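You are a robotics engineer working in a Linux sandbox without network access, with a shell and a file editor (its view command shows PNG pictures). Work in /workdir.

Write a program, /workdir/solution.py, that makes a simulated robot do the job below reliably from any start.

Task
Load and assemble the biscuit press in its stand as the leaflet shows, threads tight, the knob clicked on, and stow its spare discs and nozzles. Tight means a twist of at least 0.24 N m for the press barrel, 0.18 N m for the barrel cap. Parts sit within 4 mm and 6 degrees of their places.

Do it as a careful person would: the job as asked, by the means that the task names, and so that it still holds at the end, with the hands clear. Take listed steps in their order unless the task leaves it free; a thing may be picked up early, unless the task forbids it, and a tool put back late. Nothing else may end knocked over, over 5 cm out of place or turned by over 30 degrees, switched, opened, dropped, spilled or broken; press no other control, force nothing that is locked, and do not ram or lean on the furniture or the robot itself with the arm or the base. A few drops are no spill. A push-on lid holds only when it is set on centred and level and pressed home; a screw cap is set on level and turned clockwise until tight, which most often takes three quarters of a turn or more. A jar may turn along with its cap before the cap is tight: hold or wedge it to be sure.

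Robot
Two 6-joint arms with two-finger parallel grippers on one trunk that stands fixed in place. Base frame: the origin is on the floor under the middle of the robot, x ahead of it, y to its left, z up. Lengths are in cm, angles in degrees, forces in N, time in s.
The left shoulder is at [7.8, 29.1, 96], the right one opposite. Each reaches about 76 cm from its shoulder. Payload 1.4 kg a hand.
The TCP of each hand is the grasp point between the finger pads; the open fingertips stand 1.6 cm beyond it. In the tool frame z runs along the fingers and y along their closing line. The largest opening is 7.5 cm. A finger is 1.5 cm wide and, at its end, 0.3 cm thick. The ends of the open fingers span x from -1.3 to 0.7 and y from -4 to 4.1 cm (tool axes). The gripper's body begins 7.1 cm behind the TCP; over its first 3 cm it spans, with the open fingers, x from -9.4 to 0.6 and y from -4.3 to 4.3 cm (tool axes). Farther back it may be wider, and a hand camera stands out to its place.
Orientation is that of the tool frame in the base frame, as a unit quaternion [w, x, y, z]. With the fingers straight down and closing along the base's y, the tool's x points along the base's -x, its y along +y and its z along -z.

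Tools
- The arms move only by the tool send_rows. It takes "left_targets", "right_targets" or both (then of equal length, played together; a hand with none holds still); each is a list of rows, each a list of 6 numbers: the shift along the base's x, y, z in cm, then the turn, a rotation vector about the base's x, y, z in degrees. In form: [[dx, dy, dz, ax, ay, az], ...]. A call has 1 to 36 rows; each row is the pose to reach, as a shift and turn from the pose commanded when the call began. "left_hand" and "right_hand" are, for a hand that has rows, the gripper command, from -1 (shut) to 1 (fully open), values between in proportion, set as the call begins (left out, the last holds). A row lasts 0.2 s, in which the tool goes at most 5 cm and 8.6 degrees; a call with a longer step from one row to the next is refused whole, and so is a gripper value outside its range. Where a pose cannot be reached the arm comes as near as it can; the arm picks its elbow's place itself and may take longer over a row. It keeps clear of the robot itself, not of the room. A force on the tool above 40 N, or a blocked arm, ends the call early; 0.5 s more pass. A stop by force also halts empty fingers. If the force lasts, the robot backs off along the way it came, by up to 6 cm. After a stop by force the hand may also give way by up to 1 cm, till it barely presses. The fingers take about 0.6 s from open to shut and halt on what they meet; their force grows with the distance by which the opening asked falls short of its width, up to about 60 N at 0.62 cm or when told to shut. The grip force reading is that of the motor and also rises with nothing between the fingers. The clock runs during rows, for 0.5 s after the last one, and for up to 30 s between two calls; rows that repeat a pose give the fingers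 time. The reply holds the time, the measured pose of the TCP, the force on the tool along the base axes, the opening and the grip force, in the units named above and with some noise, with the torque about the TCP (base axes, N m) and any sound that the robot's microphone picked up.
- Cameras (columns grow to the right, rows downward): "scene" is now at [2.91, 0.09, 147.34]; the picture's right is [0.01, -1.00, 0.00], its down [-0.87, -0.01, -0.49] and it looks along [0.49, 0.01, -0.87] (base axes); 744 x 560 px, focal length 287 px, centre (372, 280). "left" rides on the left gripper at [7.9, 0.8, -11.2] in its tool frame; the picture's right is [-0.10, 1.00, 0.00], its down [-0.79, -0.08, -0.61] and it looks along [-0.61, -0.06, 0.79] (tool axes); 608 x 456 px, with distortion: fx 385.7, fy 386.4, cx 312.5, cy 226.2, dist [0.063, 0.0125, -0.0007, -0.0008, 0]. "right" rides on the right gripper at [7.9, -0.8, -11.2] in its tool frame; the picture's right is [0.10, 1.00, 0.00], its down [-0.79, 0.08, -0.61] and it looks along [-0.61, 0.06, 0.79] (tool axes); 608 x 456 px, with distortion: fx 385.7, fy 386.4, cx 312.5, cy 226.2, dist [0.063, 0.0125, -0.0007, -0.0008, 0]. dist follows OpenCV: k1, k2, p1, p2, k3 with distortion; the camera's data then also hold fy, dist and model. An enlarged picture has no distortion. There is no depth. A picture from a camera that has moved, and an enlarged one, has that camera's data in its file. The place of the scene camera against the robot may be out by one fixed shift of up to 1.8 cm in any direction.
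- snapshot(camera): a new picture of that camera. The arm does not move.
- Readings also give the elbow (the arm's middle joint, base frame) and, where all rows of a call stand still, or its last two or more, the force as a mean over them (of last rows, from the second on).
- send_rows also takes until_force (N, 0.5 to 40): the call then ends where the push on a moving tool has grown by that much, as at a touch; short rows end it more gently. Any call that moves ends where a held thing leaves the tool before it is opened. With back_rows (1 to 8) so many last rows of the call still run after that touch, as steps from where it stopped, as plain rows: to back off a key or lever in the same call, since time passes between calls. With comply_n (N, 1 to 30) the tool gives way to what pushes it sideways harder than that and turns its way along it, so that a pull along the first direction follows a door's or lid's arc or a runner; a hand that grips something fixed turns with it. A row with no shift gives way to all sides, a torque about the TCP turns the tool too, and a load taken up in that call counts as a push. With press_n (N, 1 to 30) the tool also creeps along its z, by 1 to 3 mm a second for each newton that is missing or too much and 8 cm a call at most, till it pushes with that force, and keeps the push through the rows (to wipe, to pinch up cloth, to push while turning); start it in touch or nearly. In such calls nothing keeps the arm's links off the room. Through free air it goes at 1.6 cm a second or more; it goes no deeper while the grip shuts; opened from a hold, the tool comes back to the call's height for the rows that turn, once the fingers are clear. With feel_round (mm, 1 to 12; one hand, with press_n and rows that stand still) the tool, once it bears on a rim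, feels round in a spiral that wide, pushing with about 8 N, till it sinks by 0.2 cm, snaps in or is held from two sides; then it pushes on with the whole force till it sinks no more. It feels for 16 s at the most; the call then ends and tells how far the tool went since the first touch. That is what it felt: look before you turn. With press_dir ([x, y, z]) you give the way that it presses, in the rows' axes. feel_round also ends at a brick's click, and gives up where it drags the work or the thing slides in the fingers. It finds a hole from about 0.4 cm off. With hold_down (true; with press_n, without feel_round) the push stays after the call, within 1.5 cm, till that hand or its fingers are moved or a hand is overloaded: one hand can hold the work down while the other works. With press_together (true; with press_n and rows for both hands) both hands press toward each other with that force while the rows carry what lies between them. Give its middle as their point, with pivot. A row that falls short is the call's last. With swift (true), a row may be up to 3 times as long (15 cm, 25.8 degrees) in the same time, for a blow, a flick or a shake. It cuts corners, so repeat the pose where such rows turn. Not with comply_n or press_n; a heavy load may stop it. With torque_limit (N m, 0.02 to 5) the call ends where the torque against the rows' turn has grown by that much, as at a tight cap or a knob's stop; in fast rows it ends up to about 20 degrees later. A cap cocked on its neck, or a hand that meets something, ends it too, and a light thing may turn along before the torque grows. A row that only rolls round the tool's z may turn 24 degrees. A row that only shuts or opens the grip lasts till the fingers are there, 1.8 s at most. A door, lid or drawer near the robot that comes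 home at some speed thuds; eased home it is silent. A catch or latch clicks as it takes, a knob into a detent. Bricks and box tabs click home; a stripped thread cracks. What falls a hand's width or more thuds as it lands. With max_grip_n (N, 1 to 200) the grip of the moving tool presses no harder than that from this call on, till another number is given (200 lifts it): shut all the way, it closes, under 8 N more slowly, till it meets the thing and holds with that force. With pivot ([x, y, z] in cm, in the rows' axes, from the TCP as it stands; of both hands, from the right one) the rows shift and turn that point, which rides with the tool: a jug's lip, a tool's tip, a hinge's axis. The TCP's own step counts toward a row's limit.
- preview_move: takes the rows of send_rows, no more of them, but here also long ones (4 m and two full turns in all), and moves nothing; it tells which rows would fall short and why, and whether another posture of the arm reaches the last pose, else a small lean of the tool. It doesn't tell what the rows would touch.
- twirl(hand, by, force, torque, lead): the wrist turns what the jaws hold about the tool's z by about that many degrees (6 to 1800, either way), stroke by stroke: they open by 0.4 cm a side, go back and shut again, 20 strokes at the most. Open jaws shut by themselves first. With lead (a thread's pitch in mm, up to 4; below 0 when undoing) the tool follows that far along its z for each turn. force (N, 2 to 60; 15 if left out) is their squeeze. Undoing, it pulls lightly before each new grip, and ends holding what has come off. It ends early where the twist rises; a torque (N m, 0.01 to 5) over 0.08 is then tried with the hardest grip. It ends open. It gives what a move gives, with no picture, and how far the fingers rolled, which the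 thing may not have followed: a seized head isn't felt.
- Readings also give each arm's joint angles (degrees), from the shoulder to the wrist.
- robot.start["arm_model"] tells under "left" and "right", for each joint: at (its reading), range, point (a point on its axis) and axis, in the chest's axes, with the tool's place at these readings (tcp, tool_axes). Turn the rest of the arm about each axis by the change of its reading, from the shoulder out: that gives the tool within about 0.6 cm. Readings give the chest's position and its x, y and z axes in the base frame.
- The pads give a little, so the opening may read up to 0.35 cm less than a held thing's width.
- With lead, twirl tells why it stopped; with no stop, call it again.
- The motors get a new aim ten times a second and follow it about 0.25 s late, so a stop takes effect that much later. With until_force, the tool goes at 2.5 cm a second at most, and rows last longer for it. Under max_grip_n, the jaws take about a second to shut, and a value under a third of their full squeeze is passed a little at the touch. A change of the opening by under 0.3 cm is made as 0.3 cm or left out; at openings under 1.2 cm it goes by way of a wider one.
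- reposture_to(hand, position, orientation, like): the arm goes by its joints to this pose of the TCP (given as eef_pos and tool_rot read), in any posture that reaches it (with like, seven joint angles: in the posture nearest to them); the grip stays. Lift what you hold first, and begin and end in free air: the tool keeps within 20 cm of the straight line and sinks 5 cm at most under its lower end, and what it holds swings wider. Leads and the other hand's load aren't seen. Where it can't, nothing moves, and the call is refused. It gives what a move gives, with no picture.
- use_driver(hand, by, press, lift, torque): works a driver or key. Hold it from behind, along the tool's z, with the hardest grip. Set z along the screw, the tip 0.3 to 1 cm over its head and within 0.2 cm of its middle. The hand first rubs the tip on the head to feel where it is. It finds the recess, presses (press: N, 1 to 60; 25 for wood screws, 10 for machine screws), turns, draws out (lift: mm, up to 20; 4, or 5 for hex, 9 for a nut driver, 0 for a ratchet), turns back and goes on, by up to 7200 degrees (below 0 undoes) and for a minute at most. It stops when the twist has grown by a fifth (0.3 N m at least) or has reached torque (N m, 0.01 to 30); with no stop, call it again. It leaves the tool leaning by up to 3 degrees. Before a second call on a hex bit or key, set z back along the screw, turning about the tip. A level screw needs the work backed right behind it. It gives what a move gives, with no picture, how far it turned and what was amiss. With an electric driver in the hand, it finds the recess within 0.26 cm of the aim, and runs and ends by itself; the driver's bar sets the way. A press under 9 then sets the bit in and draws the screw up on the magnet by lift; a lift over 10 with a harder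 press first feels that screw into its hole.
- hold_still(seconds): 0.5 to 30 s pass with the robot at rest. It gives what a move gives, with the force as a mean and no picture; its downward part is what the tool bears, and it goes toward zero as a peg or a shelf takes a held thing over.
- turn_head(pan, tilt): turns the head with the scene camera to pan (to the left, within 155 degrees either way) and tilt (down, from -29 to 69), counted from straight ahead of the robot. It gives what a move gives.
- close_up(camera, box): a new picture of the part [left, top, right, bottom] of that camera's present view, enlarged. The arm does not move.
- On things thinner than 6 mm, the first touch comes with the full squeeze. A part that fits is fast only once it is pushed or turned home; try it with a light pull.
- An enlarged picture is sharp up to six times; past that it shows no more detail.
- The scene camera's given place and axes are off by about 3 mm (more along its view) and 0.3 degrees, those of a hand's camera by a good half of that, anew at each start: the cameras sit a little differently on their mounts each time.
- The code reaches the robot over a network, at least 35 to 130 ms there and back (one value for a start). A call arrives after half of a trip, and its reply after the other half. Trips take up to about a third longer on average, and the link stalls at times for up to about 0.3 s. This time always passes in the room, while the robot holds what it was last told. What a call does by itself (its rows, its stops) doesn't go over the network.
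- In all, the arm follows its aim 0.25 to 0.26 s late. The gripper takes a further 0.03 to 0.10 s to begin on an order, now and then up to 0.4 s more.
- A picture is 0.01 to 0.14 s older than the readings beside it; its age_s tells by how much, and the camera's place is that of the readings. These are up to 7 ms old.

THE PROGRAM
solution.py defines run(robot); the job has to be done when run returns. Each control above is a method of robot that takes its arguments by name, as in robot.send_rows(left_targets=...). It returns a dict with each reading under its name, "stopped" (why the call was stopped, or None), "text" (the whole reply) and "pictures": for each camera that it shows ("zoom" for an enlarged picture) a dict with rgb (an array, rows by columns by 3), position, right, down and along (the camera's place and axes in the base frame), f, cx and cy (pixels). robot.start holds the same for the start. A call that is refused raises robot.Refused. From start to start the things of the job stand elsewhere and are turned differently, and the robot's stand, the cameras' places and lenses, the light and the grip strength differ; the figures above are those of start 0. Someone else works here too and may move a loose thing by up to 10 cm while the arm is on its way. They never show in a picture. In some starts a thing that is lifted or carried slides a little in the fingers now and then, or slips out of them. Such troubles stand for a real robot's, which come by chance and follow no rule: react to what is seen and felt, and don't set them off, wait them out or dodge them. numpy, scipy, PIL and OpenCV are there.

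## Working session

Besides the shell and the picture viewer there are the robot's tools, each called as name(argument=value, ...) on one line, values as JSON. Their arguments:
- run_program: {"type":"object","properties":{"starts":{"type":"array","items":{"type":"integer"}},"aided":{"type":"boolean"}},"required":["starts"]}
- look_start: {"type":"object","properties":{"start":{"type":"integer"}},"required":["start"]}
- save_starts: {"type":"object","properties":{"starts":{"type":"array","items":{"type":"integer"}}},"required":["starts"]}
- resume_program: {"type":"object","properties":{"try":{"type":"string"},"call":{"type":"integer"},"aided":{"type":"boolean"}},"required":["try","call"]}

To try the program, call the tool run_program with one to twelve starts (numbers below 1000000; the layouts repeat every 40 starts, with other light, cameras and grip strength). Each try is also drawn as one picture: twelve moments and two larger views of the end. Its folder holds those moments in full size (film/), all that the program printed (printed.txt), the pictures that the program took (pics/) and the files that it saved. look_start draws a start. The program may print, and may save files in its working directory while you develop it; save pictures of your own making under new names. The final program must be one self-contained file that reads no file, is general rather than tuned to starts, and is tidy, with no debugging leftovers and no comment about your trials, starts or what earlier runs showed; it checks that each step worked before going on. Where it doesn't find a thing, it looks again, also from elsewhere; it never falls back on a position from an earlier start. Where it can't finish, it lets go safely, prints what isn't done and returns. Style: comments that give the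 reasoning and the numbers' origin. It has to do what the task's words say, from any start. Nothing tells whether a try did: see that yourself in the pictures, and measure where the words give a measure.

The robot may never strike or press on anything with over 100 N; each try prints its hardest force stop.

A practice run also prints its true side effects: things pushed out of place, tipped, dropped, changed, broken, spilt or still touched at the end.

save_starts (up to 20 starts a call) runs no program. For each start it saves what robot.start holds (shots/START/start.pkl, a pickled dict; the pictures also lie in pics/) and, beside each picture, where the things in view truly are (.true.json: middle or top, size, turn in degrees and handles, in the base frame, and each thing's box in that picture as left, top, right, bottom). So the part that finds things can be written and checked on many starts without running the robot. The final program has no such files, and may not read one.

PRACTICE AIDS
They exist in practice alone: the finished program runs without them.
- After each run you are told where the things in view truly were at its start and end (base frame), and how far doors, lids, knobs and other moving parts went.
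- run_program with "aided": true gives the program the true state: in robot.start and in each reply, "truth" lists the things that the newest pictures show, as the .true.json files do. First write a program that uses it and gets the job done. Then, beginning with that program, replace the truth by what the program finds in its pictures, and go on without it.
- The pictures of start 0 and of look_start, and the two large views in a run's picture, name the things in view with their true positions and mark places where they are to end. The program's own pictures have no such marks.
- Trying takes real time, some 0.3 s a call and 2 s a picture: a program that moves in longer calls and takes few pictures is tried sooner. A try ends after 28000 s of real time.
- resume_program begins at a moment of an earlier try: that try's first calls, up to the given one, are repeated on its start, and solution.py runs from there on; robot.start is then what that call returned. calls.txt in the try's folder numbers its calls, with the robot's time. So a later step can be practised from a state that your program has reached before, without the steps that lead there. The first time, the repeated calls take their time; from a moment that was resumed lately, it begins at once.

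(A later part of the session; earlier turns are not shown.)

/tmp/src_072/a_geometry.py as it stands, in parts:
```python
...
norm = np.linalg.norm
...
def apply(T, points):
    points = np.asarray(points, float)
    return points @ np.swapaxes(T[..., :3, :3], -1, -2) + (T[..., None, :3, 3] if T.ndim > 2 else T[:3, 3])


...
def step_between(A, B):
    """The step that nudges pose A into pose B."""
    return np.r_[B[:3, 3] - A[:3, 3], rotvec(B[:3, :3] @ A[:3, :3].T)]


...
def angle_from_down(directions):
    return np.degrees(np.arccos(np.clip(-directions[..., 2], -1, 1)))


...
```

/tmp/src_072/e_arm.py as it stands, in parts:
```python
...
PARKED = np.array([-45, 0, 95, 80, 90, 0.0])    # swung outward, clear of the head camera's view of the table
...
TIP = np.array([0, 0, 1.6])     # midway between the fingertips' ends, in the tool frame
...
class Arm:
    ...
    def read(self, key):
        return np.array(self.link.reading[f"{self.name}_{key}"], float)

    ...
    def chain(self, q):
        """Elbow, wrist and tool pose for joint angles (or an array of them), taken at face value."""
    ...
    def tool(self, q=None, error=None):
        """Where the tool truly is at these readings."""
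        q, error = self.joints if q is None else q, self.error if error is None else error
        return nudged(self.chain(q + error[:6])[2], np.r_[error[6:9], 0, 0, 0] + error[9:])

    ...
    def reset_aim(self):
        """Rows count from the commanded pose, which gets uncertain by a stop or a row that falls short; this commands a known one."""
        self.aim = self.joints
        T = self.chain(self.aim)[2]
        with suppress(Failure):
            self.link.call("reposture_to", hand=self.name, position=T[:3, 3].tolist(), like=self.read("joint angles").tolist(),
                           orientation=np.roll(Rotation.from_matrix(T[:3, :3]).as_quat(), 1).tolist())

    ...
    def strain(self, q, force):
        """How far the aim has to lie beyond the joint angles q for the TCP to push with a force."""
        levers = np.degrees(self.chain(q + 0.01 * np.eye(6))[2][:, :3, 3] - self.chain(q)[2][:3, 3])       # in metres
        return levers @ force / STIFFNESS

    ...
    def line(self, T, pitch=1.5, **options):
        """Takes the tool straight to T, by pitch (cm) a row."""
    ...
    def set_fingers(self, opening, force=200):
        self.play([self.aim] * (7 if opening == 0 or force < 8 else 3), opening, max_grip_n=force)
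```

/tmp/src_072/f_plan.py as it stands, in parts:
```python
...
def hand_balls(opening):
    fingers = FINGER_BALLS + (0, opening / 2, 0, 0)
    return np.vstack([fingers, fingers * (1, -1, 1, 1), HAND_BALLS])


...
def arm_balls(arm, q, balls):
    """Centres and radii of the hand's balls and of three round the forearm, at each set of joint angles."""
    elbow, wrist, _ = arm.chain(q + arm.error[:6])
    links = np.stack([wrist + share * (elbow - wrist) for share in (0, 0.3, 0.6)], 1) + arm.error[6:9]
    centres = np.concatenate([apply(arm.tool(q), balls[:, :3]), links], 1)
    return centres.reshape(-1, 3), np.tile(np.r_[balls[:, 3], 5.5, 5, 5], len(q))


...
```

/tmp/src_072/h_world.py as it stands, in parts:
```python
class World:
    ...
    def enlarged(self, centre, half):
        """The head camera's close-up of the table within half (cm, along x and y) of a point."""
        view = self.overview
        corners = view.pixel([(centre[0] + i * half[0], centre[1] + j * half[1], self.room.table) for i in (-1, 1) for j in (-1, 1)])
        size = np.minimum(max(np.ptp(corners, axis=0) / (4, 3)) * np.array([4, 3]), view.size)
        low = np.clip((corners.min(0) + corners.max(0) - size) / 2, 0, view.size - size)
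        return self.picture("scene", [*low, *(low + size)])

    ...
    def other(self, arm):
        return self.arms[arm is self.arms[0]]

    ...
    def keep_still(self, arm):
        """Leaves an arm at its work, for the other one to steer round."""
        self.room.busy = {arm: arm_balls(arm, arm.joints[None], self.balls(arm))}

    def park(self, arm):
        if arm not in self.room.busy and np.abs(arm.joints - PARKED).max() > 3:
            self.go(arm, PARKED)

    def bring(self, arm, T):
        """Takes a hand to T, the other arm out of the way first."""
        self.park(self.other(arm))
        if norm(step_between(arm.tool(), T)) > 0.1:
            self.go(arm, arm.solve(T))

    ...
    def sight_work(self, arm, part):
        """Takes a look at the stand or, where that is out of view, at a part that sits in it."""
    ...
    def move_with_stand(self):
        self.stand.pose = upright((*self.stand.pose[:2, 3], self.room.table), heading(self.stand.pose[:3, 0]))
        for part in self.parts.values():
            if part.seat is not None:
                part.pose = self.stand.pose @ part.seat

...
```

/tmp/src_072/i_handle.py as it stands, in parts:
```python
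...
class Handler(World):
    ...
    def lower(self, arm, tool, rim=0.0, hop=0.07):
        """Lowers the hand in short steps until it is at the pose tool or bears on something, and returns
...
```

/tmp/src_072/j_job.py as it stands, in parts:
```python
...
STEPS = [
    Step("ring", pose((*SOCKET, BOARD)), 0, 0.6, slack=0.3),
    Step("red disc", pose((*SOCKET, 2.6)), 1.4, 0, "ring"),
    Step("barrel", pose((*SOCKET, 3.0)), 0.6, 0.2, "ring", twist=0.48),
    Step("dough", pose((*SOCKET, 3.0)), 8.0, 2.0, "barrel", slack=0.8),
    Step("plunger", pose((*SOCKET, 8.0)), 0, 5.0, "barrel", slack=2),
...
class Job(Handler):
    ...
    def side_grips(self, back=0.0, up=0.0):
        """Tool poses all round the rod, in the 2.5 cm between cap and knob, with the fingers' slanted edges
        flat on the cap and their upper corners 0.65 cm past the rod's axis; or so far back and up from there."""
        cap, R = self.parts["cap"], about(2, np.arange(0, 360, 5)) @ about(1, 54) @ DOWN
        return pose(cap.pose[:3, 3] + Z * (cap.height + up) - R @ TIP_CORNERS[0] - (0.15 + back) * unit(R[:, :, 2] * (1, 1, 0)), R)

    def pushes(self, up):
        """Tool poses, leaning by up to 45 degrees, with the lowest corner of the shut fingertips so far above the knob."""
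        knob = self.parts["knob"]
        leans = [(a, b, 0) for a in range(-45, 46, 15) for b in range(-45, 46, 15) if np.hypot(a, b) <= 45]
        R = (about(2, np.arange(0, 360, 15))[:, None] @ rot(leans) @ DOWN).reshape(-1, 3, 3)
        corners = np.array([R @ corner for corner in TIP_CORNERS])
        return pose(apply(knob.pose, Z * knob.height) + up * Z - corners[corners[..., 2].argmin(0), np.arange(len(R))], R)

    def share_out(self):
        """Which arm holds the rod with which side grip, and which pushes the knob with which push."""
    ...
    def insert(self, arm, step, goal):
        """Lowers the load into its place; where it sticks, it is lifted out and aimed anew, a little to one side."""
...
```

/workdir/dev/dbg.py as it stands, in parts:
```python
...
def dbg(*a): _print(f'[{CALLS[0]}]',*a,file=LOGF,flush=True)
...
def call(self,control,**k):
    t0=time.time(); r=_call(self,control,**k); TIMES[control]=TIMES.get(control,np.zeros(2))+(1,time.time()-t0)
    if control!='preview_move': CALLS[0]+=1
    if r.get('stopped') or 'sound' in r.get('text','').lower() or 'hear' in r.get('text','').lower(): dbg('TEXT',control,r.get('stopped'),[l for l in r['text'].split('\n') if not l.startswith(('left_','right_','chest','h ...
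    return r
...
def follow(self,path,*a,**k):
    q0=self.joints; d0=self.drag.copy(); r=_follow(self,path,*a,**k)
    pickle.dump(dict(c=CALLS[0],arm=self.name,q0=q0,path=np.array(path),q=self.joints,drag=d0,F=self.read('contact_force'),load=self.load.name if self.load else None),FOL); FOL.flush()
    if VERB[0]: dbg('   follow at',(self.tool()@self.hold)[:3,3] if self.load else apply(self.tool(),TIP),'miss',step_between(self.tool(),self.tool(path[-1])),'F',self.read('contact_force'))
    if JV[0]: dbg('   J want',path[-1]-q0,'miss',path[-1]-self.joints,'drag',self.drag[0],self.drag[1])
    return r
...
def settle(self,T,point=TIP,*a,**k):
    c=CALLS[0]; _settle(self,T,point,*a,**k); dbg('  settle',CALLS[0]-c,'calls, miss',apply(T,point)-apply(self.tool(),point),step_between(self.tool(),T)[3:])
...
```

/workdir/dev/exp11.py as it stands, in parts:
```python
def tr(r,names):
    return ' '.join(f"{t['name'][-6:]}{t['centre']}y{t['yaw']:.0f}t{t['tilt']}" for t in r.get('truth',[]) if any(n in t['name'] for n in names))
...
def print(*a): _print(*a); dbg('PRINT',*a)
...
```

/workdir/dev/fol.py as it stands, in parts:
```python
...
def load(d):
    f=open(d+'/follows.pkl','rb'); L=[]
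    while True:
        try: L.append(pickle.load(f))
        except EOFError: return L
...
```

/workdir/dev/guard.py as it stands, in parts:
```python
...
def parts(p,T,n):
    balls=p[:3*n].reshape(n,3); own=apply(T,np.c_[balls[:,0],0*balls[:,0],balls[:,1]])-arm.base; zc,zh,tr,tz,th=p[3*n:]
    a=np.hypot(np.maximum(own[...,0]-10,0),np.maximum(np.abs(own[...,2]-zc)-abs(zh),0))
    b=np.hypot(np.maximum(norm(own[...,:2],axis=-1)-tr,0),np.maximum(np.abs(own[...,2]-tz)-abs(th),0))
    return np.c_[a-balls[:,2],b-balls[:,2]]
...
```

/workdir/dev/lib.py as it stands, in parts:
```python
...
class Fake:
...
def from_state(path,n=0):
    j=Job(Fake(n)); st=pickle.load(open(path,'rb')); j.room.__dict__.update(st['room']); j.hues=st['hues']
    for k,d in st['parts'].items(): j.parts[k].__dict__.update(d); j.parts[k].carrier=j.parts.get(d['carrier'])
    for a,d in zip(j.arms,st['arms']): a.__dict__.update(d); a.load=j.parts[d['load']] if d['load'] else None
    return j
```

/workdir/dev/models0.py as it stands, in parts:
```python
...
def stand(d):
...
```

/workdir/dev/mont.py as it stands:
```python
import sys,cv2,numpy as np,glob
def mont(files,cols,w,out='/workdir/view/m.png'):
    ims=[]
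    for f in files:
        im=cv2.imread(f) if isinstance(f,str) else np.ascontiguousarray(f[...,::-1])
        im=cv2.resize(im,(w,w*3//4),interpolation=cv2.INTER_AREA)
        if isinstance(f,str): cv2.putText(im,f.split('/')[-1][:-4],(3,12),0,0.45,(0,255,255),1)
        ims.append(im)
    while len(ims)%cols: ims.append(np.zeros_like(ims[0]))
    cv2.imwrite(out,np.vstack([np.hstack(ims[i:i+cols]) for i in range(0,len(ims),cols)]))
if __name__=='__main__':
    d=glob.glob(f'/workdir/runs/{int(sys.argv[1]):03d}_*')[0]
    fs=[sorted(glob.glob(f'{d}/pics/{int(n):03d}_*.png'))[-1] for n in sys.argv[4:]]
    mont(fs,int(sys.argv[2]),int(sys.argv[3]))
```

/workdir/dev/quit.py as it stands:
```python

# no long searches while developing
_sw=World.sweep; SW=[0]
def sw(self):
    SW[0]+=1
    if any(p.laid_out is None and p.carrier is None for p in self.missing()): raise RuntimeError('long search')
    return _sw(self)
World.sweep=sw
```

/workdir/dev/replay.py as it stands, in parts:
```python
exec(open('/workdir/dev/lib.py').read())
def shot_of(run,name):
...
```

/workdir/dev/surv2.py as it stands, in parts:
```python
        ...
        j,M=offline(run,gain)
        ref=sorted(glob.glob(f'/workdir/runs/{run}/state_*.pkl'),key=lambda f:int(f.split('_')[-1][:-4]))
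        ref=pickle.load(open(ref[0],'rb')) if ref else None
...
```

```bash
cd /workdir; sed -n 1,60p dev/dbg.py | cut -c1-220; cat dev/mk.sh; cat dev/exp24.py | head -20
```

```text
# ---- development wrappers ----
import pickle,time,os,traceback,sys,glob
exec(open('/workdir/dev/draw.py').read())
np.set_printoptions(precision=2,suppress=True,linewidth=200)
LOGF=open('dbg.txt','w'); CALLS=[0]; W=[None]; FITS=[]; TIMES={}; T0=time.time()
_print=print
def dbg(*a): _print(f'[{CALLS[0]}]',*a,file=LOGF,flush=True)
_call=Link.call
def call(self,control,**k):
    t0=time.time(); r=_call(self,control,**k); TIMES[control]=TIMES.get(control,np.zeros(2))+(1,time.time()-t0)
    if control!='preview_move': CALLS[0]+=1
    if r.get('stopped') or 'sound' in r.get('text','').lower() or 'hear' in r.get('text','').lower(): dbg('TEXT',control,r.get('stopped'),[l for l in r['text'].split('\n') if not l.startswith(('left_','right_','chest','h
    return r
Link.call=call
def wrapfit(name):
    f=getattr(World,name)
    def g(self,arm,picture,*a,**k):
        del FITS[:]; n=0; r=f(self,arm,picture,*a,**k)
        ft=(TRK[0] if name!='sight_fingers' else FITS[-1]) if FITS else None
        if ft is not None:
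            dbg(' ',name,getattr(ft.body,'name','dough' if name=='sight_load' else '?'),bool(r),f'sc {ft.score:.2f} '+'/'.join(f'{x.score:.2f}' for x in FITS)+f' col {ft.colour_share(0):.2f} seen {ft.seen:.0f} cam',ft.st
            if name!='sight_fingers':
                cv2.imwrite(f'ov/{CALLS[0]:04d}.png',np.asarray(picture.shot['rgb'])[...,::-1])
                pickle.dump(dict(shot={k:v for k,v in picture.shot.items() if k!='rgb'},hue=self.hues[arm.name],start=ft.start,prior=ft.prior,state=ft.state,score=ft.score,truth=self.link.reading.get('truth'),stand=self.
                    others=[(getattr(b,'name','hand'),b.pose,b.held) for b in ft.others]),open(f"ov/{CALLS[0]:04d}_{len(picture.__dict__.get('dbgfits',[]))}.pkl",'wb'))
            picture.__dict__.setdefault('dbgfits',[]).append(ft)
            cv2.imwrite(f'ov/{CALLS[0]:04d}_{arm.name[0]}.jpg',overlay(picture.dbgfits,1.5,crop=False)[...,::-1])
        del FITS[:]
        return r
    setattr(World,name,g)
os.makedirs('ov',exist_ok=True)
_refine=Fit.refine
def refine(self):
    _refine(self); FITS.append(self); del FITS[:-40]; return self
Fit.refine=refine
TRK=[None]; _track=track
def track(*a,**k):
    TRK[0]=_track(*a,**k); return TRK[0]
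wrapfit('sight'); wrapfit('sight_fingers'); wrapfit('sight_load')
VERB=[False]; JV=[False]; FOL=open('follows.pkl','wb')
_follow=Arm.follow
def follow(self,path,*a,**k):
    q0=self.joints; d0=self.drag.copy(); r=_follow(self,path,*a,**k)
    pickle.dump(dict(c=CALLS[0],arm=self.name,q0=q0,path=np.array(path),q=self.joints,drag=d0,F=self.read('contact_force'),load=self.load.name if self.load else None),FOL); FOL.flush()
    if VERB[0]: dbg('   follow at',(self.tool()@self.hold)[:3,3] if self.load else apply(self.tool(),TIP),'miss',step_between(self.tool(),self.tool(path[-1])),'F',self.read('contact_force'))
    if JV[0]: dbg('   J want',path[-1]-q0,'miss',path[-1]-self.joints,'drag',self.drag[0],self.drag[1])
    return r
Arm.follow=follow
_settle=Arm.settle
def settle(self,T,point=TIP,*a,**k):
    c=CALLS[0]; _settle(self,T,point,*a,**k); dbg('  settle',CALLS[0]-c,'calls, miss',apply(T,point)-apply(self.tool(),point),step_between(self.tool(),T)[3:])
Arm.settle=settle
_sf=Arm.set_fingers
def sf(self,o,*a,**k):
    _sf(self,o,*a,**k); dbg('  fingers',o,'->',self.opening,self.read('finger_force'))
Arm.set_fingers=sf
def save(w,tag):
    st=dict(calls=CALLS[0],hues=w.hues,room={k:v for k,v in w.room.__dict__.items() if k not in('parts','busy')},overview=(w.overview.shot,w.overview.table_hue),
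        parts={n:{k:(v.name if k=='carrier' and v else v) for k,v in p.__dict__.items() if k in('pose','seat','held','carrier','laid_out','done','not_at','leads')} for n,p in w.parts.items()},
#!/bin/bash
# usage: mk.sh [dev file]  -> solution.py
cd /workdir; cat src/[a-z]_*.py > solution.py
for f in "$@"; do cat $f >> solution.py; done
python3 -c "compile(open('/workdir/solution.py').read(),'s','exec')"

# the head camera's stand search is made to fail
_fs=World.find_stand
def fs(self,tiles):
    r=_fs(self,[]); dbg('STAND by hand',r[0].score,self.stand.pose[:3,3],heading(self.stand.pose[:3,0]),tr(self.link.reading,['stand'])); return r
World.find_stand=fs
del STEPS[2:]
```

```bash
cd /workdir; cat > dev/exp26.py <<'EOF'

def run(robot):
    j=Job(robot); W[0]=j
    st=pickle.load(open('/workdir/runs/073_start66/state_619.pkl','rb')); j.room.__dict__.update(st['room'])
    for k,d in st['parts'].items(): j.parts[k].__dict__.update(d); j.parts[k].carrier=j.parts.get(d['carrier'])
    for a,d in zip(j.arms,st['arms']): a.error=d['error']
    for arm in j.arms:
        arm.reset_aim(); arm.follow(np.linspace(arm.joints, PARKED, 4)[1:])
    k=j.parts['knob']; k.seat=STEPS[6].set_on; j.move_with_stand()
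    holder,grip,pusher,push=j.share_out()
    def prev(tag):
        q=pusher.joints
        for f in (8,10,12,14,17,20,24):
            a=q+pusher.strain(q,-f*Z); rows=[step_between(pusher.chain(pusher.aim)[2],pusher.chain(x)[2]).tolist() for x in np.linspace(q,a,8)[1:]]
            r=robot.preview_move(right_targets=rows); dbg(tag,f,r['text'][:600])
    pusher.set_fingers(0,20); j.bring(pusher,j.pushes(3)[push]); pusher.line(j.pushes(0)[push]); prev('alone')
    pusher.line(j.pushes(3)[push]); j.park(pusher)
    holder.set_fingers(3); j.bring(holder,j.side_grips(4,1.5)[grip]); holder.line(j.side_grips()[grip]); holder.set_fingers(0.7); j.keep_still(holder)
    j.bring(pusher,j.pushes(3)[push]); pusher.line(j.pushes(0)[push]); prev('with holder')
EOF
dev/mk.sh dev/dbg.py dev/exp26.py
```

```text
(no output)
```

run_program(starts=[66], aided=true)

```text
start 66: the program ran to its end; ended at 45 s after 29 calls; force stops 0; side effects: none; picture: runs/074_start66/film.png
truly, at the start (base frame, cm): press stand middle [49.1, 4.1, 74.9], turned -105.0 degrees; six-sided end ring middle [47.8, 42.8, 73.8], turned -13.0 degrees; pattern disc middle [47.5, -12.8, 75.4], turned -80.0 degrees; pattern disc middle [50.8, -19.6, 76.4], turned -80.0 degrees; pattern disc middle [46.5, -20.4, 76.4], turned -80.0 degrees; chilled dough roll middle [35.3, 9.5, 75.9], turned 89.0 degrees; plunger middle [52.3, 20.6, 77.6], turned -29.0 degrees; piping nozzle middle [36.4, -16.1, 74.9], turned -113.0 degrees; piping nozzle middle [33.7, -9.3, 74.9], turned 46.0 degrees; press barrel middle [64.7, 33.2, 75.3], turned 140.0 degrees; barrel cap middle [40.9, 31.4, 73.7], turned 162.0 degrees; plunger knob middle [31.8, 26.3, 74.4], turned 84.0 degrees; saucer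 middle [35.3, 9.5, 73.6], turned 89.0 degrees; drying block middle [48.2, -16.5, 74.4], turned -80.0 degrees; pineapple biscuit middle [32.4, 53.6, 74.5], turned -70.0 degrees; leaflet middle [67.9, 4.0, 86.3], turned -90.0 degrees
truly, at the end (base frame, cm): press stand middle [49.1, 4.1, 74.9], turned -105.0 degrees; six-sided end ring middle [47.8, 42.8, 73.8], turned -13.0 degrees; pattern disc middle [47.5, -12.8, 75.4], turned -80.0 degrees; pattern disc middle [50.8, -19.6, 76.4], turned -80.0 degrees; pattern disc middle [46.5, -20.4, 76.4], turned -80.0 degrees; chilled dough roll middle [35.3, 9.5, 75.9], turned 89.0 degrees; plunger middle [52.3, 20.6, 77.6], turned -29.0 degrees; piping nozzle middle [36.4, -16.1, 74.9], turned -113.0 degrees; piping nozzle middle [33.7, -9.3, 74.9], turned 46.0 degrees; press barrel middle [64.7, 33.2, 75.3], turned 140.0 degrees; barrel cap middle [40.9, 31.4, 73.7], turned 162.0 degrees; plunger knob middle [31.8, 26.3, 74.4], turned 84.0 degrees; leaflet middle [67.9, 4.0, 86.3], turned -90.0 degrees; saucer middle [35.3, 9.5, 73.6], turned 89.0 degrees; drying block middle [48.2, -16.5, 74.4], turned -80.0 degrees
```

```bash
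cd /workdir; cat runs/074_start66/dbg.txt | cut -c1-500
```

```text
[5]   fingers 0 -> 0.0 10.6
[7] alone 8 every row is in reach
[7] alone 10 every row is in reach
[7] alone 12 every row is in reach
[7] alone 14 every row is in reach
[7] alone 17 every row is in reach
[7] alone 20 every row is in reach
[7] alone 24 every row is in reach
[10]   fingers 3 -> 3.02 0.0
[13]   fingers 0.7 -> 0.67 0.1
[15] with holder 8 every row is in reach
[15] with holder 10 every row is in reach
[15] with holder 12 every row is in reach
[15] with holder 14 every row is in reach
[15] with holder 17 every row is in reach
[15] with holder 20 every row is in reach
[15] with holder 24 every row is in reach
```

```bash
cd /workdir; cat > /tmp/a.py <<'EOF'
exec(open('/workdir/dev/lib.py').read())
import re,os
j=Job(Fake(0))
for d in sorted(glob.glob('/workdir/runs/0[4-7]*')):
    if not os.path.exists(d+'/follows.pkl') or not os.path.exists(d+'/dbg.txt'): continue
    L=open(d+'/dbg.txt').read().split('\n'); ev=[]
    for i,l in enumerate(L):
        if ' bear ' in l and not l.split()[2].startswith('12.0'): 
            c=int(l[1:l.index(']')]); f=float(l.split()[2])
            if ev and ev[-1][0]==c-1: ev[-1]=[c,f,f-ev[-1][1],l,i]
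            else: ev.append([c,f,0,l,i])
    if not ev: continue
    F=[];fh=open(d+'/follows.pkl','rb')
    try:
        while 1: F.append(pickle.load(fh))
    except Exception: pass
    for c,f,df,l,i in ev:
        blocked='blocked' in L[i+1]
        x=[x for x in F if x['c']<c][-1]; arm=j.arms[x['arm']=='right']; q=x['q']; f+=df*blocked
        s=arm.strain(q,-f*Z); st=step_between(arm.chain(q)[2],arm.chain(q+s)[2])
        print(d[14:],x['arm'][0],'BLOCK' if blocked else 'ok   ',f'{f:.0f}',q.round(0),s.round(1),f'{norm(st[:3]):.1f} {norm(st[3:]):.0f}',f'tilt {angle_from_down(arm.chain(q)[2][:3,2]):.0f}')
EOF
python3 /tmp/a.py
```

```text
049_start19 l ok    21 [ 31.  12. 105.  60.  73. 106.] [ 0.   4.8  4.   1.  10.6  0.2] 7.0 14 tilt 17
049_start2 r ok    20 [36. 50. 50. 49. 83. 80.] [ 0.   7.9  5.1  5.2  6.1 -2.5] 13.0 19 tilt 31
049_start3 r ok    21 [ 27.  12. 105.  55.  75. 104.] [ 0.   5.1  4.4  2.2 10.  -0.4] 7.7 15 tilt 17
049_start4 r ok    15 [ 44.  51.  47.  50.  73. -86.] [0.  6.4 4.1 4.7 0.4 2. ] 10.6 16 tilt 36
049_start8 r ok    19 [15. 27. 86. 54. 70. 78.] [ 0.   5.5  3.9  1.8 10.3 -1.4] 8.3 15 tilt 24
050_start0 r ok    10 [37. 48. 54. 48. 86. 80.] [ 0.   4.   2.6  2.6  2.8 -1.2] 6.6 10 tilt 30
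050_start0 r ok    18 [37. 48. 54. 48. 86. 80.] [ 0.   7.2  4.7  4.7  5.1 -2.3] 11.7 17 tilt 30
050_start19 l ok    21 [ 31.  12. 106.  60.  73. 105.] [ 0.   4.8  4.   1.  10.6  0.2] 7.0 14 tilt 17
050_start31 r ok    21 [35. 34. 76. 56. 72. 83.] [ 0.   6.7  4.5  2.5 10.6 -1.5] 9.9 17 tilt 23
056_start17 r ok    19 [38. 53. 44. 54. 72. 56.] [ 0.   7.4  4.6  3.9  8.1 -2.6] 11.7 17 tilt 34
056_start20 r ok    10 [36. 50. 49. 50. 77. 70.] [ 0.   4.   2.5  2.5  3.8 -1.4] 6.6 10 tilt 33
056_start20 r ok    18 [36. 50. 49. 50. 77. 70.] [ 0.   7.2  4.6  4.5  6.8 -2.5] 11.7 17 tilt 33
056_start22 r ok    20 [24. 40. 65. 60. 72. 86.] [ 0.   6.7  4.3  2.4 10.2 -1.3] 10.0 17 tilt 23
062_start49 r ok    22 [32. 40. 64. 59. 70. 82.] [ 0.   7.6  4.9  2.9 11.8 -1.8] 11.5 19 tilt 25
062_start51 r ok    22 [38. 43. 61. 55. 78. 99.] [ 0.   8.3  5.4  4.7  9.2 -1.8] 12.9 20 tilt 24
062_start53 r ok    19 [20. 36. 71. 69. 72. 94.] [ 0.   5.9  3.7  0.8 10.3 -0.2] 8.2 15 tilt 18
062_start54 r ok    16 [29. 40. 67. 57. 74. 93.] [ 0.   5.7  3.7  2.6  7.9 -1.1] 8.7 14 tilt 23
062_start55 r ok    19 [ 33.  46.  56.  63.  80. 108.] [ 0.   6.8  4.3  3.2  7.2 -0.9] 10.1 16 tilt 18
067_start50 r ok    21 [33. 44. 59. 67. 71. 78.] [ 0.   7.   4.2  1.4 11.1 -1.2] 9.9 17 tilt 21
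067_start56 r ok    20 [37. 40. 66. 60. 70. 83.] [ 0.   6.6  4.2  2.3 10.9 -1.4] 10.0 17 tilt 25
067_start58 r ok    19 [21. 32. 80. 57. 72. 83.] [ 0.   5.7  3.8  1.7  9.6 -1.1] 8.3 15 tilt 21
073_start63 r ok    19 [32. 47. 56. 49. 76. 63.] [ 0.   7.4  4.7  4.1  7.6 -2.5] 11.6 18 tilt 31
073_start64 r ok    16 [ 27.  42.  63.  59.  78. 105.] [ 0.   5.7  3.7  2.8  6.6 -0.9] 8.7 14 tilt 20
073_start65 r ok    23 [ 30.  31.  79.  64.  75. 104.] [ 0.   7.   4.8  1.9 11.1 -0.3] 9.7 18 tilt 16
073_start66 r BLOCK 12 [ 40.  51.  53.  42. 104.  64.] [ 0.   4.9  3.1  3.4 -0.1 -1.2] 8.1 12 tilt 37
073_start66 r BLOCK 12 [ 40.  50.  54.  43. 104.  64.] [ 0.   4.9  3.1  3.4 -0.  -1.2] 8.0 12 tilt 36
073_start66 r BLOCK 12 [ 39.  51.  51.  44. 103.  64.] [ 0.   4.9  3.1  3.3  0.  -1.2] 8.0 12 tilt 36
073_start66 r BLOCK 14 [ 40.  51.  52.  44. 104.  64.] [ 0.   5.7  3.6  3.9 -0.  -1.4] 9.3 14 tilt 36
073_start66 r BLOCK 14 [ 40.  51.  52.  43. 104.  64.] [ 0.   5.6  3.6  3.9 -0.  -1.4] 9.3 14 tilt 36
073_start66 r BLOCK 14 [ 39.  50.  53.  44. 103.  64.] [ 0.   5.7  3.7  3.9  0.  -1.4] 9.2 14 tilt 35
```

```bash
cd /workdir; cat > /tmp/a.py <<'EOF'
exec(open('/workdir/dev/lib.py').read())
import re,os
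for d in sorted(glob.glob('/workdir/runs/0[5-7]*')):
    if not os.path.exists(d+'/follows.pkl') or not os.path.exists(d+'/dbg.txt'): continue
    L=open(d+'/dbg.txt').read().split('\n'); ev=[]
    for i,l in enumerate(L):
        if ' bear ' in l and not l.split()[2].startswith('12.0'): 
            c=int(l[1:l.index(']')]); f=float(l.split()[2])
            if ev and ev[-1][0]>=c-2: ev[-1]=[c,f,f-ev[-1][1],l,i]
            else: ev.append([c,f,0,l,i])
    if not ev: continue
    F=[];fh=open(d+'/follows.pkl','rb')
    try:
        while 1: F.append(pickle.load(fh))
    except Exception: pass
    for c,f,df,l,i in ev[:2]:
        sts=sorted(int(s.split('_')[-1][:-4]) for s in glob.glob(d+'/state_*')); j=from_state(f'{d}/state_{max(s for s in sts if s<c)}.pkl')
        blocked='blocked' in L[i+1]
        x=[x for x in F if x['c']<c][-1]; arm=j.arms[x['arm']=='right']; q=x['q']; f+=df*blocked
        h=j.other(arm); qh=[x for x in F if x['c']<c and x['arm']==h.name][-1]['q']
        out=[]
        for zero in (0,1):
            if zero: arm.error=arm.error*0; h.error=h.error*0
            B,r=arm_balls(h,qh[None],hand_balls(0.7))
            for ff in (0,f/2,f):
                A,ra=arm_balls(arm,(q+arm.strain(q,-ff*Z))[None],hand_balls(0)); G=cdist(A,B)-r-ra[:,None]; G[:22]=99;G[:,:22]=99
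                k=np.unravel_index(G.argmin(),G.shape); out.append(f'{G.min():5.1f} ({k[0]-22:2d},{k[1]-22:2d})')
        print(d[14:],x['arm'][0],'BLOCK' if blocked else 'ok   ',f'{f:.0f}',*out)
EOF
python3 /tmp/a.py
```

```text
050_start0 r ok    18   1.8 (12,15)   4.6 ( 8,15)   6.8 (15,12)   1.3 (12,15)   4.3 ( 8,15)   6.5 (15,12)
050_start19 l ok    21   1.1 (15,15)  -1.3 (15,15)  -1.1 (15,15)   1.0 (15,15)  -1.0 (15,15)  -0.5 (15,15)
050_start31 r ok    21   2.0 (12,15)   2.9 (15,15)   4.4 (15,15)   1.9 (12,15)   2.7 (15,15)   4.0 (15,15)
056_start17 r ok    19   2.8 (12,15)   5.1 ( 8,15)   7.8 (12,12)   1.6 (12,15)   3.5 ( 8,15)   6.4 (12,12)
056_start20 r ok    18   2.6 (12,15)   5.3 ( 8,15)   8.0 (12,12)   3.0 (12,15)   5.0 ( 8,15)   7.5 (12,12)
056_start22 r ok    20   2.8 (12,15)   2.8 (15,15)   4.1 (15,15)   2.5 (12,15)   2.2 (15,15)   3.6 (15,15)
062_start49 r ok    22   2.6 (12,15)   2.4 (15,15)   4.5 (15,15)   2.6 (12,15)   2.5 (15,15)   4.4 (15,15)
062_start51 r ok    22   2.3 (15,15)   0.7 (15,15)   2.5 (15,12)   2.9 (15,15)   1.7 (15,15)   2.6 (15,12)
062_start53 r ok    19   0.6 (15,15)  -2.4 (15,15)  -1.4 (15,15)   1.9 (15,15)  -0.4 (15,15)   0.5 (15,15)
062_start54 r ok    16   2.7 (12,15)   1.9 (15,15)   2.6 (15,15)   2.9 (15,15)   1.0 (15,15)   1.8 (15,15)
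062_start55 r ok    19   2.5 (15,15)   0.8 (15,15)   2.6 (15,12)   0.4 (15,15)  -1.6 (15,15)   1.4 (15,15)
067_start50 r ok    21   2.0 (12,15)   3.2 (15,15)   4.6 (15,15)   3.2 (12,15)   3.7 (15,15)   5.2 (15,15)
067_start56 r ok    20   2.2 (12,15)   2.3 (15,15)   3.9 (15,15)   1.8 (12,15)   2.5 (15,15)   3.2 (15,15)
067_start58 r ok    19   2.7 (12,15)   2.8 (15,15)   3.5 (15,15)   2.9 (12,15)   3.6 (15,15)   4.3 (15,15)
073_start63 r ok    19   2.8 (12,15)   5.3 ( 8,15)   7.8 (12,12)   1.4 (12,15)   3.5 ( 8,15)   6.3 (12,12)
073_start64 r ok    16   2.3 (15,15)   0.1 (15,15)   1.1 (15,15)   2.9 (12,15)   1.6 (15,15)   2.5 (15,15)
073_start65 r ok    23   0.6 (15,15)  -2.7 (15,15)   0.0 (15,15)   1.5 (15,15)  -1.3 (15,15)   0.8 (15,15)
073_start66 r BLOCK 12   2.5 (12,15)   4.0 ( 8,15)   4.8 (12,12)   3.3 ( 8,15)   5.1 ( 8,15)   5.8 (12,12)
073_start66 r BLOCK 12   2.6 (12,15)   4.1 ( 8,15)   4.9 (12,12)   3.4 ( 8,15)   5.2 ( 8,15)   5.9 (12,12)
```

```bash
cd /workdir; sed -n 60,140p dev/dbg.py | cut -c1-260; cat dev/exp11.py | cut -c1-240; cat dev/resume.txt
```

```text
        parts={n:{k:(v.name if k=='carrier' and v else v) for k,v in p.__dict__.items() if k in('pose','seat','held','carrier','laid_out','done','not_at','leads')} for n,p in w.parts.items()},
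        arms=[{k:(v.name if k=='load' and v else v) for k,v in a.__dict__.items() if k!='link'} for a in w.arms],
        extra={k:v for k,v in w.__dict__.items() if isinstance(v,(int,float,set,bool,np.ndarray))})
    pickle.dump(st,open(f'state_{CALLS[0]}.pkl','wb')); dbg('SAVED',tag)
def restore(cls,robot,path):
    st=pickle.load(open(path,'rb'))
    pics=robot.start.get('pictures',{})
    for n in('left','right'): pics.setdefault(n,st['overview'][0])
    robot.start['pictures']=pics
    for k,v in (('chest position',[0.02,-0.02,96.0]),): robot.start.setdefault(k,v)
    w=cls(robot); w.hues=st['hues']; w.room.__dict__.update(st['room']); w.overview=Picture(*st['overview']); CALLS[0]=st['calls']; w.__dict__.update(st['extra'])
    for n,d in st['parts'].items(): w.parts[n].__dict__.update(d); w.parts[n].carrier=w.parts.get(d.get('carrier'))
    for a,d in zip(w.arms,st['arms']):
        a.__dict__.update(d); a.load=w.parts[d['load']] if d['load'] else None
    return w

def begin(cls,robot):
    if robot.start['t']>0:
        path=open('/workdir/dev/resume.txt').read().strip(); return restore(cls,robot,glob.glob('/workdir/runs/'+path)[0])
    w=cls(robot); w.survey(); dbg({n:(p.middle.round(1).tolist() if p.pose is not None else None) for n,p in w.parts.items()}); save(w,'survey'); return w
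def tr(r,names):
    return ' '.join(f"{t['name'][-6:]}{t['centre']}y{t['yaw']:.0f}t{t['tilt']}" for t in r.get('truth',[]) if any(n in t['name'] for n in names))
def wraplog(cls,name,verb=False,show=lambda r:r):
    f=getattr(cls,name)
    def g(self,*a,**k):
        old=VERB[0]; VERB[0]=verb or old; t=time.process_time()
        try: r=f(self,*a,**k)
        finally: VERB[0]=old
        dbg(name,show(r),f'{time.process_time()-t:.1f}s'); return r
    setattr(cls,name,g)
wraplog(Handler,'lower',True); wraplog(Job,'stroke'); wraplog(Job,'turning_range',show=lambda r:(r[0].name,angle(r[1][:3,2],-Z),r[2]))
wraplog(Job,'take',show=lambda r:(r[0].arm.name,round(r[0].cost,1),'tilt',angle((r[0].target@r[0].grip)[:3,2],-Z).round()))
_bd=Arm.bear_down
def bd(self,path,force,**k):
    r=_bd(self,path,force,**k); dbg('   bear',force,'z',self.tool()[2,3].round(2),'lag',(path[-1]-self.joints)[5].round(2),'F',self.read('contact_force'),'M',self.read('moment')); return r
Arm.bear_down=bd
def print(*a): _print(*a); dbg('PRINT',*a)
wraplog(World,'look_round',show=lambda r:{n[:6]:(p.middle.round().astype(int).tolist() if p.pose is not None else None) for n,p in W[0].parts.items() if p.seat is None}); wraplog(World,'find_missing',show=lambda r:[p.name for p in W[0].miss
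_co=Job.carry_out
def co(self,step):
    _co(self,step)
    dbg('DONE',step.name,f"t={self.link.reading['t']:.0f}",tr(self.link.reading,[step.name.split()[-1]])); save(self,step.name)
Job.carry_out=co
_ss=Job.sight_seated
def ss(self,arm,picture,part):
    e=part.pose; del FITS[:]; r=_ss(self,arm,picture,part)
    if part.name in('dough','red disc'): cv2.imwrite(f'ov/{CALLS[0]:04d}.png',np.asarray(picture.shot['rgb'])[...,::-1])
    dbg('seated?',part.name,None if r is None else ((apply(r,Z*part.grip)-apply(e,Z*part.grip)),angle(e[:3,2],r[:3,2]).round(1)),np.array([f.score for f in FITS]) if FITS else ''); return r
Job.sight_seated=ss
_ga=Handler.gauge
def ga(self,arm):
    r=_ga(self,arm); dbg('gauge',arm.load.name,r[1],f'sc {TRK[0].score:.2f} load',(inv(self.stand.pose)@arm.load.pose)[:3,3],tr(self.link.reading,[arm.load.name.split()[-1]]+['end ring']*(arm.load.name=='barrel'))); return r
Handler.gauge=ga
wraplog(Arm,'support')
_sk=World.seek
def sk(self,part):
    if not part.leads: return
    L=np.array(part.leads); t=time.process_time(); _sk(self,part)
    dbg('SEEK',part.name,L.round().tolist(),'->',None if part.pose is None else (part.middle.round(1).tolist(),'tilt',round(part.tilt),'hd',round(heading(part.pose[:3,2]))),f'{time.process_time()-t:.0f}s',tr(self.link.reading,[part.name.spl
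World.seek=sk
_sfa=search_fallen
def search_fallen(picture,part,room,bodies,place=None):
    t=time.process_time(); fits=list(_sfa(picture,part,room,bodies,place)); best=sorted(fits,key=lambda f:-merit(f,part))[:3]
    dbg('  fallen',part.name,f'{time.process_time()-t:.0f}s',[(round(merit(f,part),2),round(f.score,2),apply(f.pose,Z*part.height/2).round(1).tolist(),round(angle(f.pose[:3,2],Z))) for f in best])
    k=f'ov/{CALLS[0]:04d}_f{len(glob.glob(f"ov/{CALLS[0]:04d}_f*.pk"))}'
    pickle.dump(dict(shot=picture.shot,hue=picture.table_hue,pose=picture.pose,part=part.name,place=place,truth=W[0].link.reading.get('truth'),room={k:v for k,v in room.__dict__.items() if k not in('parts','busy')},
        poses={n:p.pose for n,p in room.parts.items()},hand=[(b.solids[0].material,b.pose) for b in bodies if b.held],opening=[a.opening for a in W[0].arms]),open(k+'.pk','wb')) if not picture.shot['f']>500 or best else 0
    if best: cv2.imwrite(k+'.jpg',overlay(best[:1],1.5,crop=False)[...,::-1])
    return fits
_run=run; _Job=Job
def run(robot):
    global Job
    def make(robot):
        w=W[0]=begin(_Job,robot); w.survey=lambda:None; return w
    Job=make
    try: _run(robot)
    except Exception: dbg(traceback.format_exc())
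    dbg('TIMES',{k:v.round().tolist() for k,v in TIMES.items()},'cpu',round(time.process_time()),'wall',round(time.time()-T0))
    if W[0]:
        try:
            r=W[0].link.call('snapshot',camera='scene'); cv2.imwrite('end.png',np.asarray(W[0].enlarged(W[0].stand.middle+(4,0,0),(12,16)).shot['rgb'])[...,::-1])
        except Exception: pass
030_*/state_86.pkl
```

```bash
cd /workdir; echo '073_start66/state_619.pkl' > dev/resume.txt; cat > dev/exp27.py <<'EOF'

def pk(self, arm, push):
    arm.set_fingers(0, 20)
    self.bring(arm, self.pushes(3)[push])
    self.sight_work(arm, self.parts["knob"])
    arm.settle(self.pushes(1)[push], tolerance=(0.15, 0.3))
    self.lower(arm, self.pushes(-0.3)[push])
    q = arm.joints; h=self.other(arm)
    def show(tag):
        r=self.link.reading; dbg(tag,'t',r['t'],'q',arm.joints,'aim',arm.aim,'tip',apply(arm.tool(),TIP),'F',arm.read('contact_force'),'M',arm.read('moment'),'hF',h.read('contact_force'),h.joints,r.get('stopped'), 'snap' in r['text'])
    show('start')
    for f in (8,10,12,14,16,18,20,22):
        a=q+arm.strain(q,-f*Z); start=arm.chain(arm.aim)[2]
        path=np.linspace(arm.aim,a,4)[1:].tolist()+[a]*2
        r=self.link.call('send_rows',right_targets=[step_between(start,arm.chain(np.array(x))[2]).tolist() for x in path]); arm.aim=a; show(f)
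        if r['stopped']: dbg(r['text']); arm.reset_aim(); show('reset'); break
    r=self.link.call('snapshot',camera='right'); cv2.imwrite('blockr.png',np.asarray(r['pictures']['right']['rgb'])[...,::-1]); dbg(tr(r,['knob','plunger']))
    r=self.link.call('snapshot',camera='left'); cv2.imwrite('blockl.png',np.asarray(r['pictures']['left']['rgb'])[...,::-1])
    cv2.imwrite('blocks.png',np.asarray(self.enlarged(self.stand.middle+(4,4,0),(20,22)).shot['rgb'])[...,::-1])
    for k in range(3):
        r=self.link.call('send_rows',right_targets=[[0]*6]*30,press_n=24,press_dir=[0,0,-1]); show('press'); dbg([l for l in r['text'].split('\n') if not l.startswith(('left_','right_','chest','head'))])
        if 'snap' in r['text']: break
    arm.reset_aim()
    raise RuntimeError('enough')
Job.push_knob=pk
EOF
dev/mk.sh dev/dbg.py dev/exp11.py dev/quit.py dev/exp27.py
```

```text
(no output)
```

resume_program(try="073_start66", call=619, aided=true)

```text
start 66: the program ran to its end; ended at 1457 s after 90 calls; force stops 0; side effects: none; picture: runs/075_start66/film.png
truly, at the start (base frame, cm): press stand middle [49.1, 4.1, 74.9], turned -105.0 degrees; six-sided end ring middle [47.8, 42.8, 73.8], turned -13.0 degrees; pattern disc middle [47.5, -12.8, 75.4], turned -80.0 degrees; pattern disc middle [50.8, -19.6, 76.4], turned -80.0 degrees; pattern disc middle [46.5, -20.4, 76.4], turned -80.0 degrees; chilled dough roll middle [35.3, 9.5, 75.9], turned 89.0 degrees; plunger middle [52.3, 20.6, 77.6], turned -29.0 degrees; piping nozzle middle [36.4, -16.1, 74.9], turned -113.0 degrees; piping nozzle middle [33.7, -9.3, 74.9], turned 46.0 degrees; press barrel middle [64.7, 33.2, 75.3], turned 140.0 degrees; barrel cap middle [40.9,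 31.4, 73.7], turned 162.0 degrees; plunger knob middle [31.8, 26.3, 74.4], turned 84.0 degrees; saucer middle [35.3, 9.5, 73.6], turned 89.0 degrees; drying block middle [48.2, -16.5, 74.4], turned -80.0 degrees; pineapple biscuit middle [32.4, 53.6, 74.5], turned -70.0 degrees; leaflet middle [67.9, 4.0, 86.3], turned -90.0 degrees
truly, at the end (base frame, cm): press stand middle [49.1, 4.3, 74.9], turned -108.0 degrees; six-sided end ring middle [50.9, 9.8, 76.0], turned -108.0 degrees; pattern disc middle [50.9, 9.9, 75.8], turned -11.0 degrees; pattern disc middle [50.8, -19.6, 76.4], turned -80.0 degrees; pattern disc middle [46.5, -20.4, 76.4], turned -80.0 degrees; chilled dough roll middle [51.0, 9.7, 78.5], turned 62.0 degrees; plunger middle [50.9, 9.8, 85.6], turned -36.0 degrees; piping nozzle middle [36.4, -16.1, 74.9], turned -113.0 degrees; piping nozzle middle [33.7, -9.3, 74.9], turned 46.0 degrees; press barrel middle [50.9, 9.8, 81.0], turned -103.0 degrees; barrel cap middle [50.9, 9.8, 85.8], turned 123.0 degrees; plunger knob middle [50.9, 9.8, 90.6], turned -25.0 degrees; leaflet middle [67.9, 4.0, 86.3], turned -90.0 degrees; saucer middle [35.3, 9.5, 73.6], turned 89.0 degrees; drying block middle [48.2, -16.5, 74.4], turned -80.0 degrees
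```

```bash
cd /workdir; d=$(ls -d runs/075*); grep -v "follow\|sight\|settle\|fingers" $d/dbg.txt | cut -c1-420 | tail -50
```

```text
left_elbow: [30.0, 28.41, 110.48]
right_eef_pos: [52.51, 8.58, 91.46]
right_tool_rot: [0.28, 0.234, 0.915, 0.172]
right_contact_force: [-0.2, 0.3, -0.2]
right_mean force: [-0.91, -1.65, 10.57]
right_moment: [-0.01, -0.03, 0.02]
right_opening: 0.0
right_finger_force: 29.0
right_joint angles: [39.8, 50.3, 0.0, 54.5, 39.0, 103.9, 64.0]
right_elbow: [23.1, -15.7, 112.79]
right joints allow a turn about the tool's z of: [50.0, -180.0]
chest position: [0.01, -0.0, 95.99]
chest axes: [[1.0, 0.0, 0.0], [0.0, 1.0, 0.0], [0.0, 0.0, 1.0]]
head pan, tilt: [0.1, 58.0]
stops so far: 1
stopped in row 5 (right hand): the arm was blocked; the commanded pose is now the measured one
[692] reset t 1415.1 q [ 39.8  50.4  54.4  39.  103.8  64.1] aim [ 39.8  50.3  54.5  39.  103.9  64. ] tip [52.74 10.34 93.71] F [0.5 0.3 0. ] M [-0.04  0.04  0.02] hF [-1.  -0.8 -0.1] [ 3.8 56.8 67.8 59.2 34.8 89.3] None False
[693] lunger[51.0, 9.9, 85.6]y-32t0 r knob[51.0, 9.8, 90.6]y26t0
[696] TEXT send_rows stopped in row 30 (right hand): the arm was blocked; the commanded pose is now the measured one ["right joints allow a turn about the tool's z of: [50.0, -180.0]", 'stops so far: 2', 'stopped in row 30 (right hand): the arm was blocked; the commanded pose is now the measured one']
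[696] press t 1422.4 q [ 39.8  50.3  63.9  20.7 103.6  64.4] aim [ 39.8  50.3  54.5  39.  103.9  64. ] tip [54.73 12.14 92.43] F [0.2 0.2 1.7] M [-0.05  0.05 -0.02] hF [ 0.  -0.4  1. ] [ 3.8 56.8 67.8 59.2 34.8 89.3] stopped in row 30 (right hand): the arm was blocked; the commanded pose is now the measured one False
[696] ['t: 1422.4', "right joints allow a turn about the tool's z of: [50.0, -180.0]", 'stops so far: 2', 'stopped in row 30 (right hand): the arm was blocked; the commanded pose is now the measured one']
[697] TEXT send_rows stopped in row 30 (right hand): the arm was blocked; the commanded pose is now the measured one ["right joints allow a turn about the tool's z of: [50.0, -180.0]", 'stops so far: 3', 'stopped in row 30 (right hand): the arm was blocked; the commanded pose is now the measured one']
[697] press t 1429.4 q [ 39.9  52.4  68.6   3.8 103.5  64.8] aim [ 39.8  50.3  54.5  39.  103.9  64. ] tip [56.74 14.08 92.45] F [-0.3 -0.5  1.7] M [-0.11  0.16  0.02] hF [-1.   0.8  0.2] [ 3.7 56.8 67.8 59.2 34.8 89.5] stopped in row 30 (right hand): the arm was blocked; the commanded pose is now the measured one False
[697] ['t: 1429.4', "right joints allow a turn about the tool's z of: [50.0, -180.0]", 'stops so far: 3', 'stopped in row 30 (right hand): the arm was blocked; the commanded pose is now the measured one']
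[698] TEXT send_rows stopped in row 30 (right hand): the arm was blocked; the commanded pose is now the measured one ["right joints allow a turn about the tool's z of: [50.0, -180.0]", 'stops so far: 4', 'stopped in row 30 (right hand): the arm was blocked; the commanded pose is now the measured one']
[698] press t 1436.5 q [ 40.1  55.4  70.4 -10.9 103.4  65.2] aim [ 39.8  50.3  54.5  39.  103.9  64. ] tip [58.25 15.77 93.37] F [-2.  -1.3  3.5] M [-0.21  0.29 -0.02] hF [1.9 0.7 0.9] [ 2.9 56.8 67.8 59.1 34.8 91.6] stopped in row 30 (right hand): the arm was blocked; the commanded pose is now the measured one False
[698] ['t: 1436.5', "right joints allow a turn about the tool's z of: [50.0, -180.0]", 'stops so far: 4', 'stopped in row 30 (right hand): the arm was blocked; the commanded pose is now the measured one']
[707] Traceback (most recent call last):
  File "solution.py", line 2478, in run
    try: _run(robot)
         ~~~~^^^^^^^
  File "solution.py", line 2333, in run
    task()
    ~~~~^^
  File "solution.py", line 2320, in work
    self.carry_out(self.to_do()[0])
    ~~~~~~~~~~~~~~^^^^^^^^^^^^^^^^^
  File "solution.py", line 2443, in co
    _co(self,step)
    ~~~^^^^^^^^^^^
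  File "solution.py", line 2306, in carry_out
    self.click_on()
    ~~~~~~~~~~~~~^^
  File "solution.py", line 2084, in click_on
    snapped = self.push_knob(pusher, push)
  File "solution.py", line 2516, in pk
    raise RuntimeError('enough')
RuntimeError: enough

[707] TIMES {'reposture_to': [4.0, 2.0], 'send_rows': [72.0, 132.0], 'snapshot': [11.0, 7.0], 'close_up': [1.0, 1.0]} cpu 5 wall 868
```

```bash
cd /workdir; d=$(ls -d runs/075*); grep -E "^\[68|^\[69[01]" $d/dbg.txt | cut -c1-260 | tail -22; python3 -c "
import sys; sys.path.insert(0,'dev')
from mont import mont
mont(['$d/blockr.png','$d/blockl.png','$d/blocks.png'],3,620)"
```

```text
[680]    follow at [51.93  9.47 93.82] miss [-0.15 -0.12 -0.21 -0.35  0.44  0.01] F [0.9 0.3 1.5]
[681]    follow at [51.96  9.5  93.79] miss [-0.14 -0.12 -0.62 -0.68  0.79  0.  ] F [0.5 1.7 1.4]
[682]    follow at [52.09  9.61 93.76] miss [-0.26 -0.22 -0.89 -0.94  1.09  0.  ] F [-0.9 -1.4  0.9]
[683]    follow at [52.09  9.61 93.76] miss [-0.24 -0.21 -0.54 -0.62  0.69  0.  ] F [-0.4 -1.1  1.6]
[684]    follow at [52.27  9.76 93.64] miss [-0.41 -0.35 -0.65 -1.07  1.22 -0.  ] F [-0.5 -0.5  2.7]
[685]    follow at [51.84  9.61 93.72] miss [-0.05 -0.24 -0.36 -0.81  0.61 -0.22] F [-3.1 -2.6 -1.3]
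[686]    follow at [51.88  9.6  93.78] miss [-0.09 -0.23 -0.66 -0.75  0.66 -0.15] F [-5.  -3.7 -1.8]
[687]    follow at [51.95  9.62 93.69] miss [-0.14 -0.23 -0.83 -0.98  0.79 -0.18] F [-0.6 -0.9  2.2]
[687] lower 0.23816274012135352 0.1s
[687] start t 1407.6 q [ 39.8  49.8  54.   42.4 103.9  64. ] aim [ 39.67  50.77  53.75  43.3  104.2   64.15] tip [51.95  9.62 93.69] F [-0.6 -0.9  2.2] M [-0.02 -0.03  0.02] hF [-1.9  0.1  1. ] [ 3.9 56.8 67.8 59.1 34.8 89.1] None False
[688] 8 t 1409.2 q [ 39.8  49.8  54.   42.6 104.1  63.8] aim [ 39.8   53.08  56.13  44.69 103.84  63.17] tip [51.93  9.51 93.63] F [-2.8 -1.6  6.8] M [ 0.01 -0.01  0.  ] hF [-2.5 -0.3  1.3] [ 3.9 56.8 67.8 59.1 34.9 89.1] None False
[689] 10 t 1410.7 q [ 39.9  49.9  54.2  42.2 104.1  63.7] aim [ 39.8   53.9   56.66  45.26 103.83  62.96] tip [51.92  9.63 93.49] F [-3.8 -2.4  8.5] M [ 0.05 -0.09 -0.01] hF [-1.3  1.   1. ] [ 3.8 56.8 67.8 59.1 34.9 89.3] None False
[690] 12 t 1412.3 q [ 39.8  49.8  54.4  42.1 104.1  63.6] aim [ 39.8   54.72  57.19  45.83 103.81  62.76] tip [51.96  9.53 93.47] F [-2.4 -2.6  8.5] M [ 0.01 -0.02 -0.06] hF [-1.9  0.9  2.3] [ 3.8 56.8 67.8 59.1 34.9 89.3] None False
[691] TEXT send_rows stopped in row 5 (right hand): the arm was blocked; the commanded pose is now the measured one ["right joints allow a turn about the tool's z of: [50.0, -180.0]", 'stops so far: 1', 'stopped in row 5 (right hand): the arm was blocked; the 
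[691] 14 t 1414.3 q [ 39.8  50.3  54.5  39.  103.9  64. ] aim [ 39.8   55.54  57.72  46.41 103.8   62.55] tip [52.73 10.29 93.75] F [-0.2  0.3 -0.2] M [-0.01 -0.03  0.02] hF [-0.7 -0.6  1.6] [ 3.8 56.8 67.8 59.2 34.8 89.3] stopped in row 5 (right hand): the ar
[691] t: 1414.3
```

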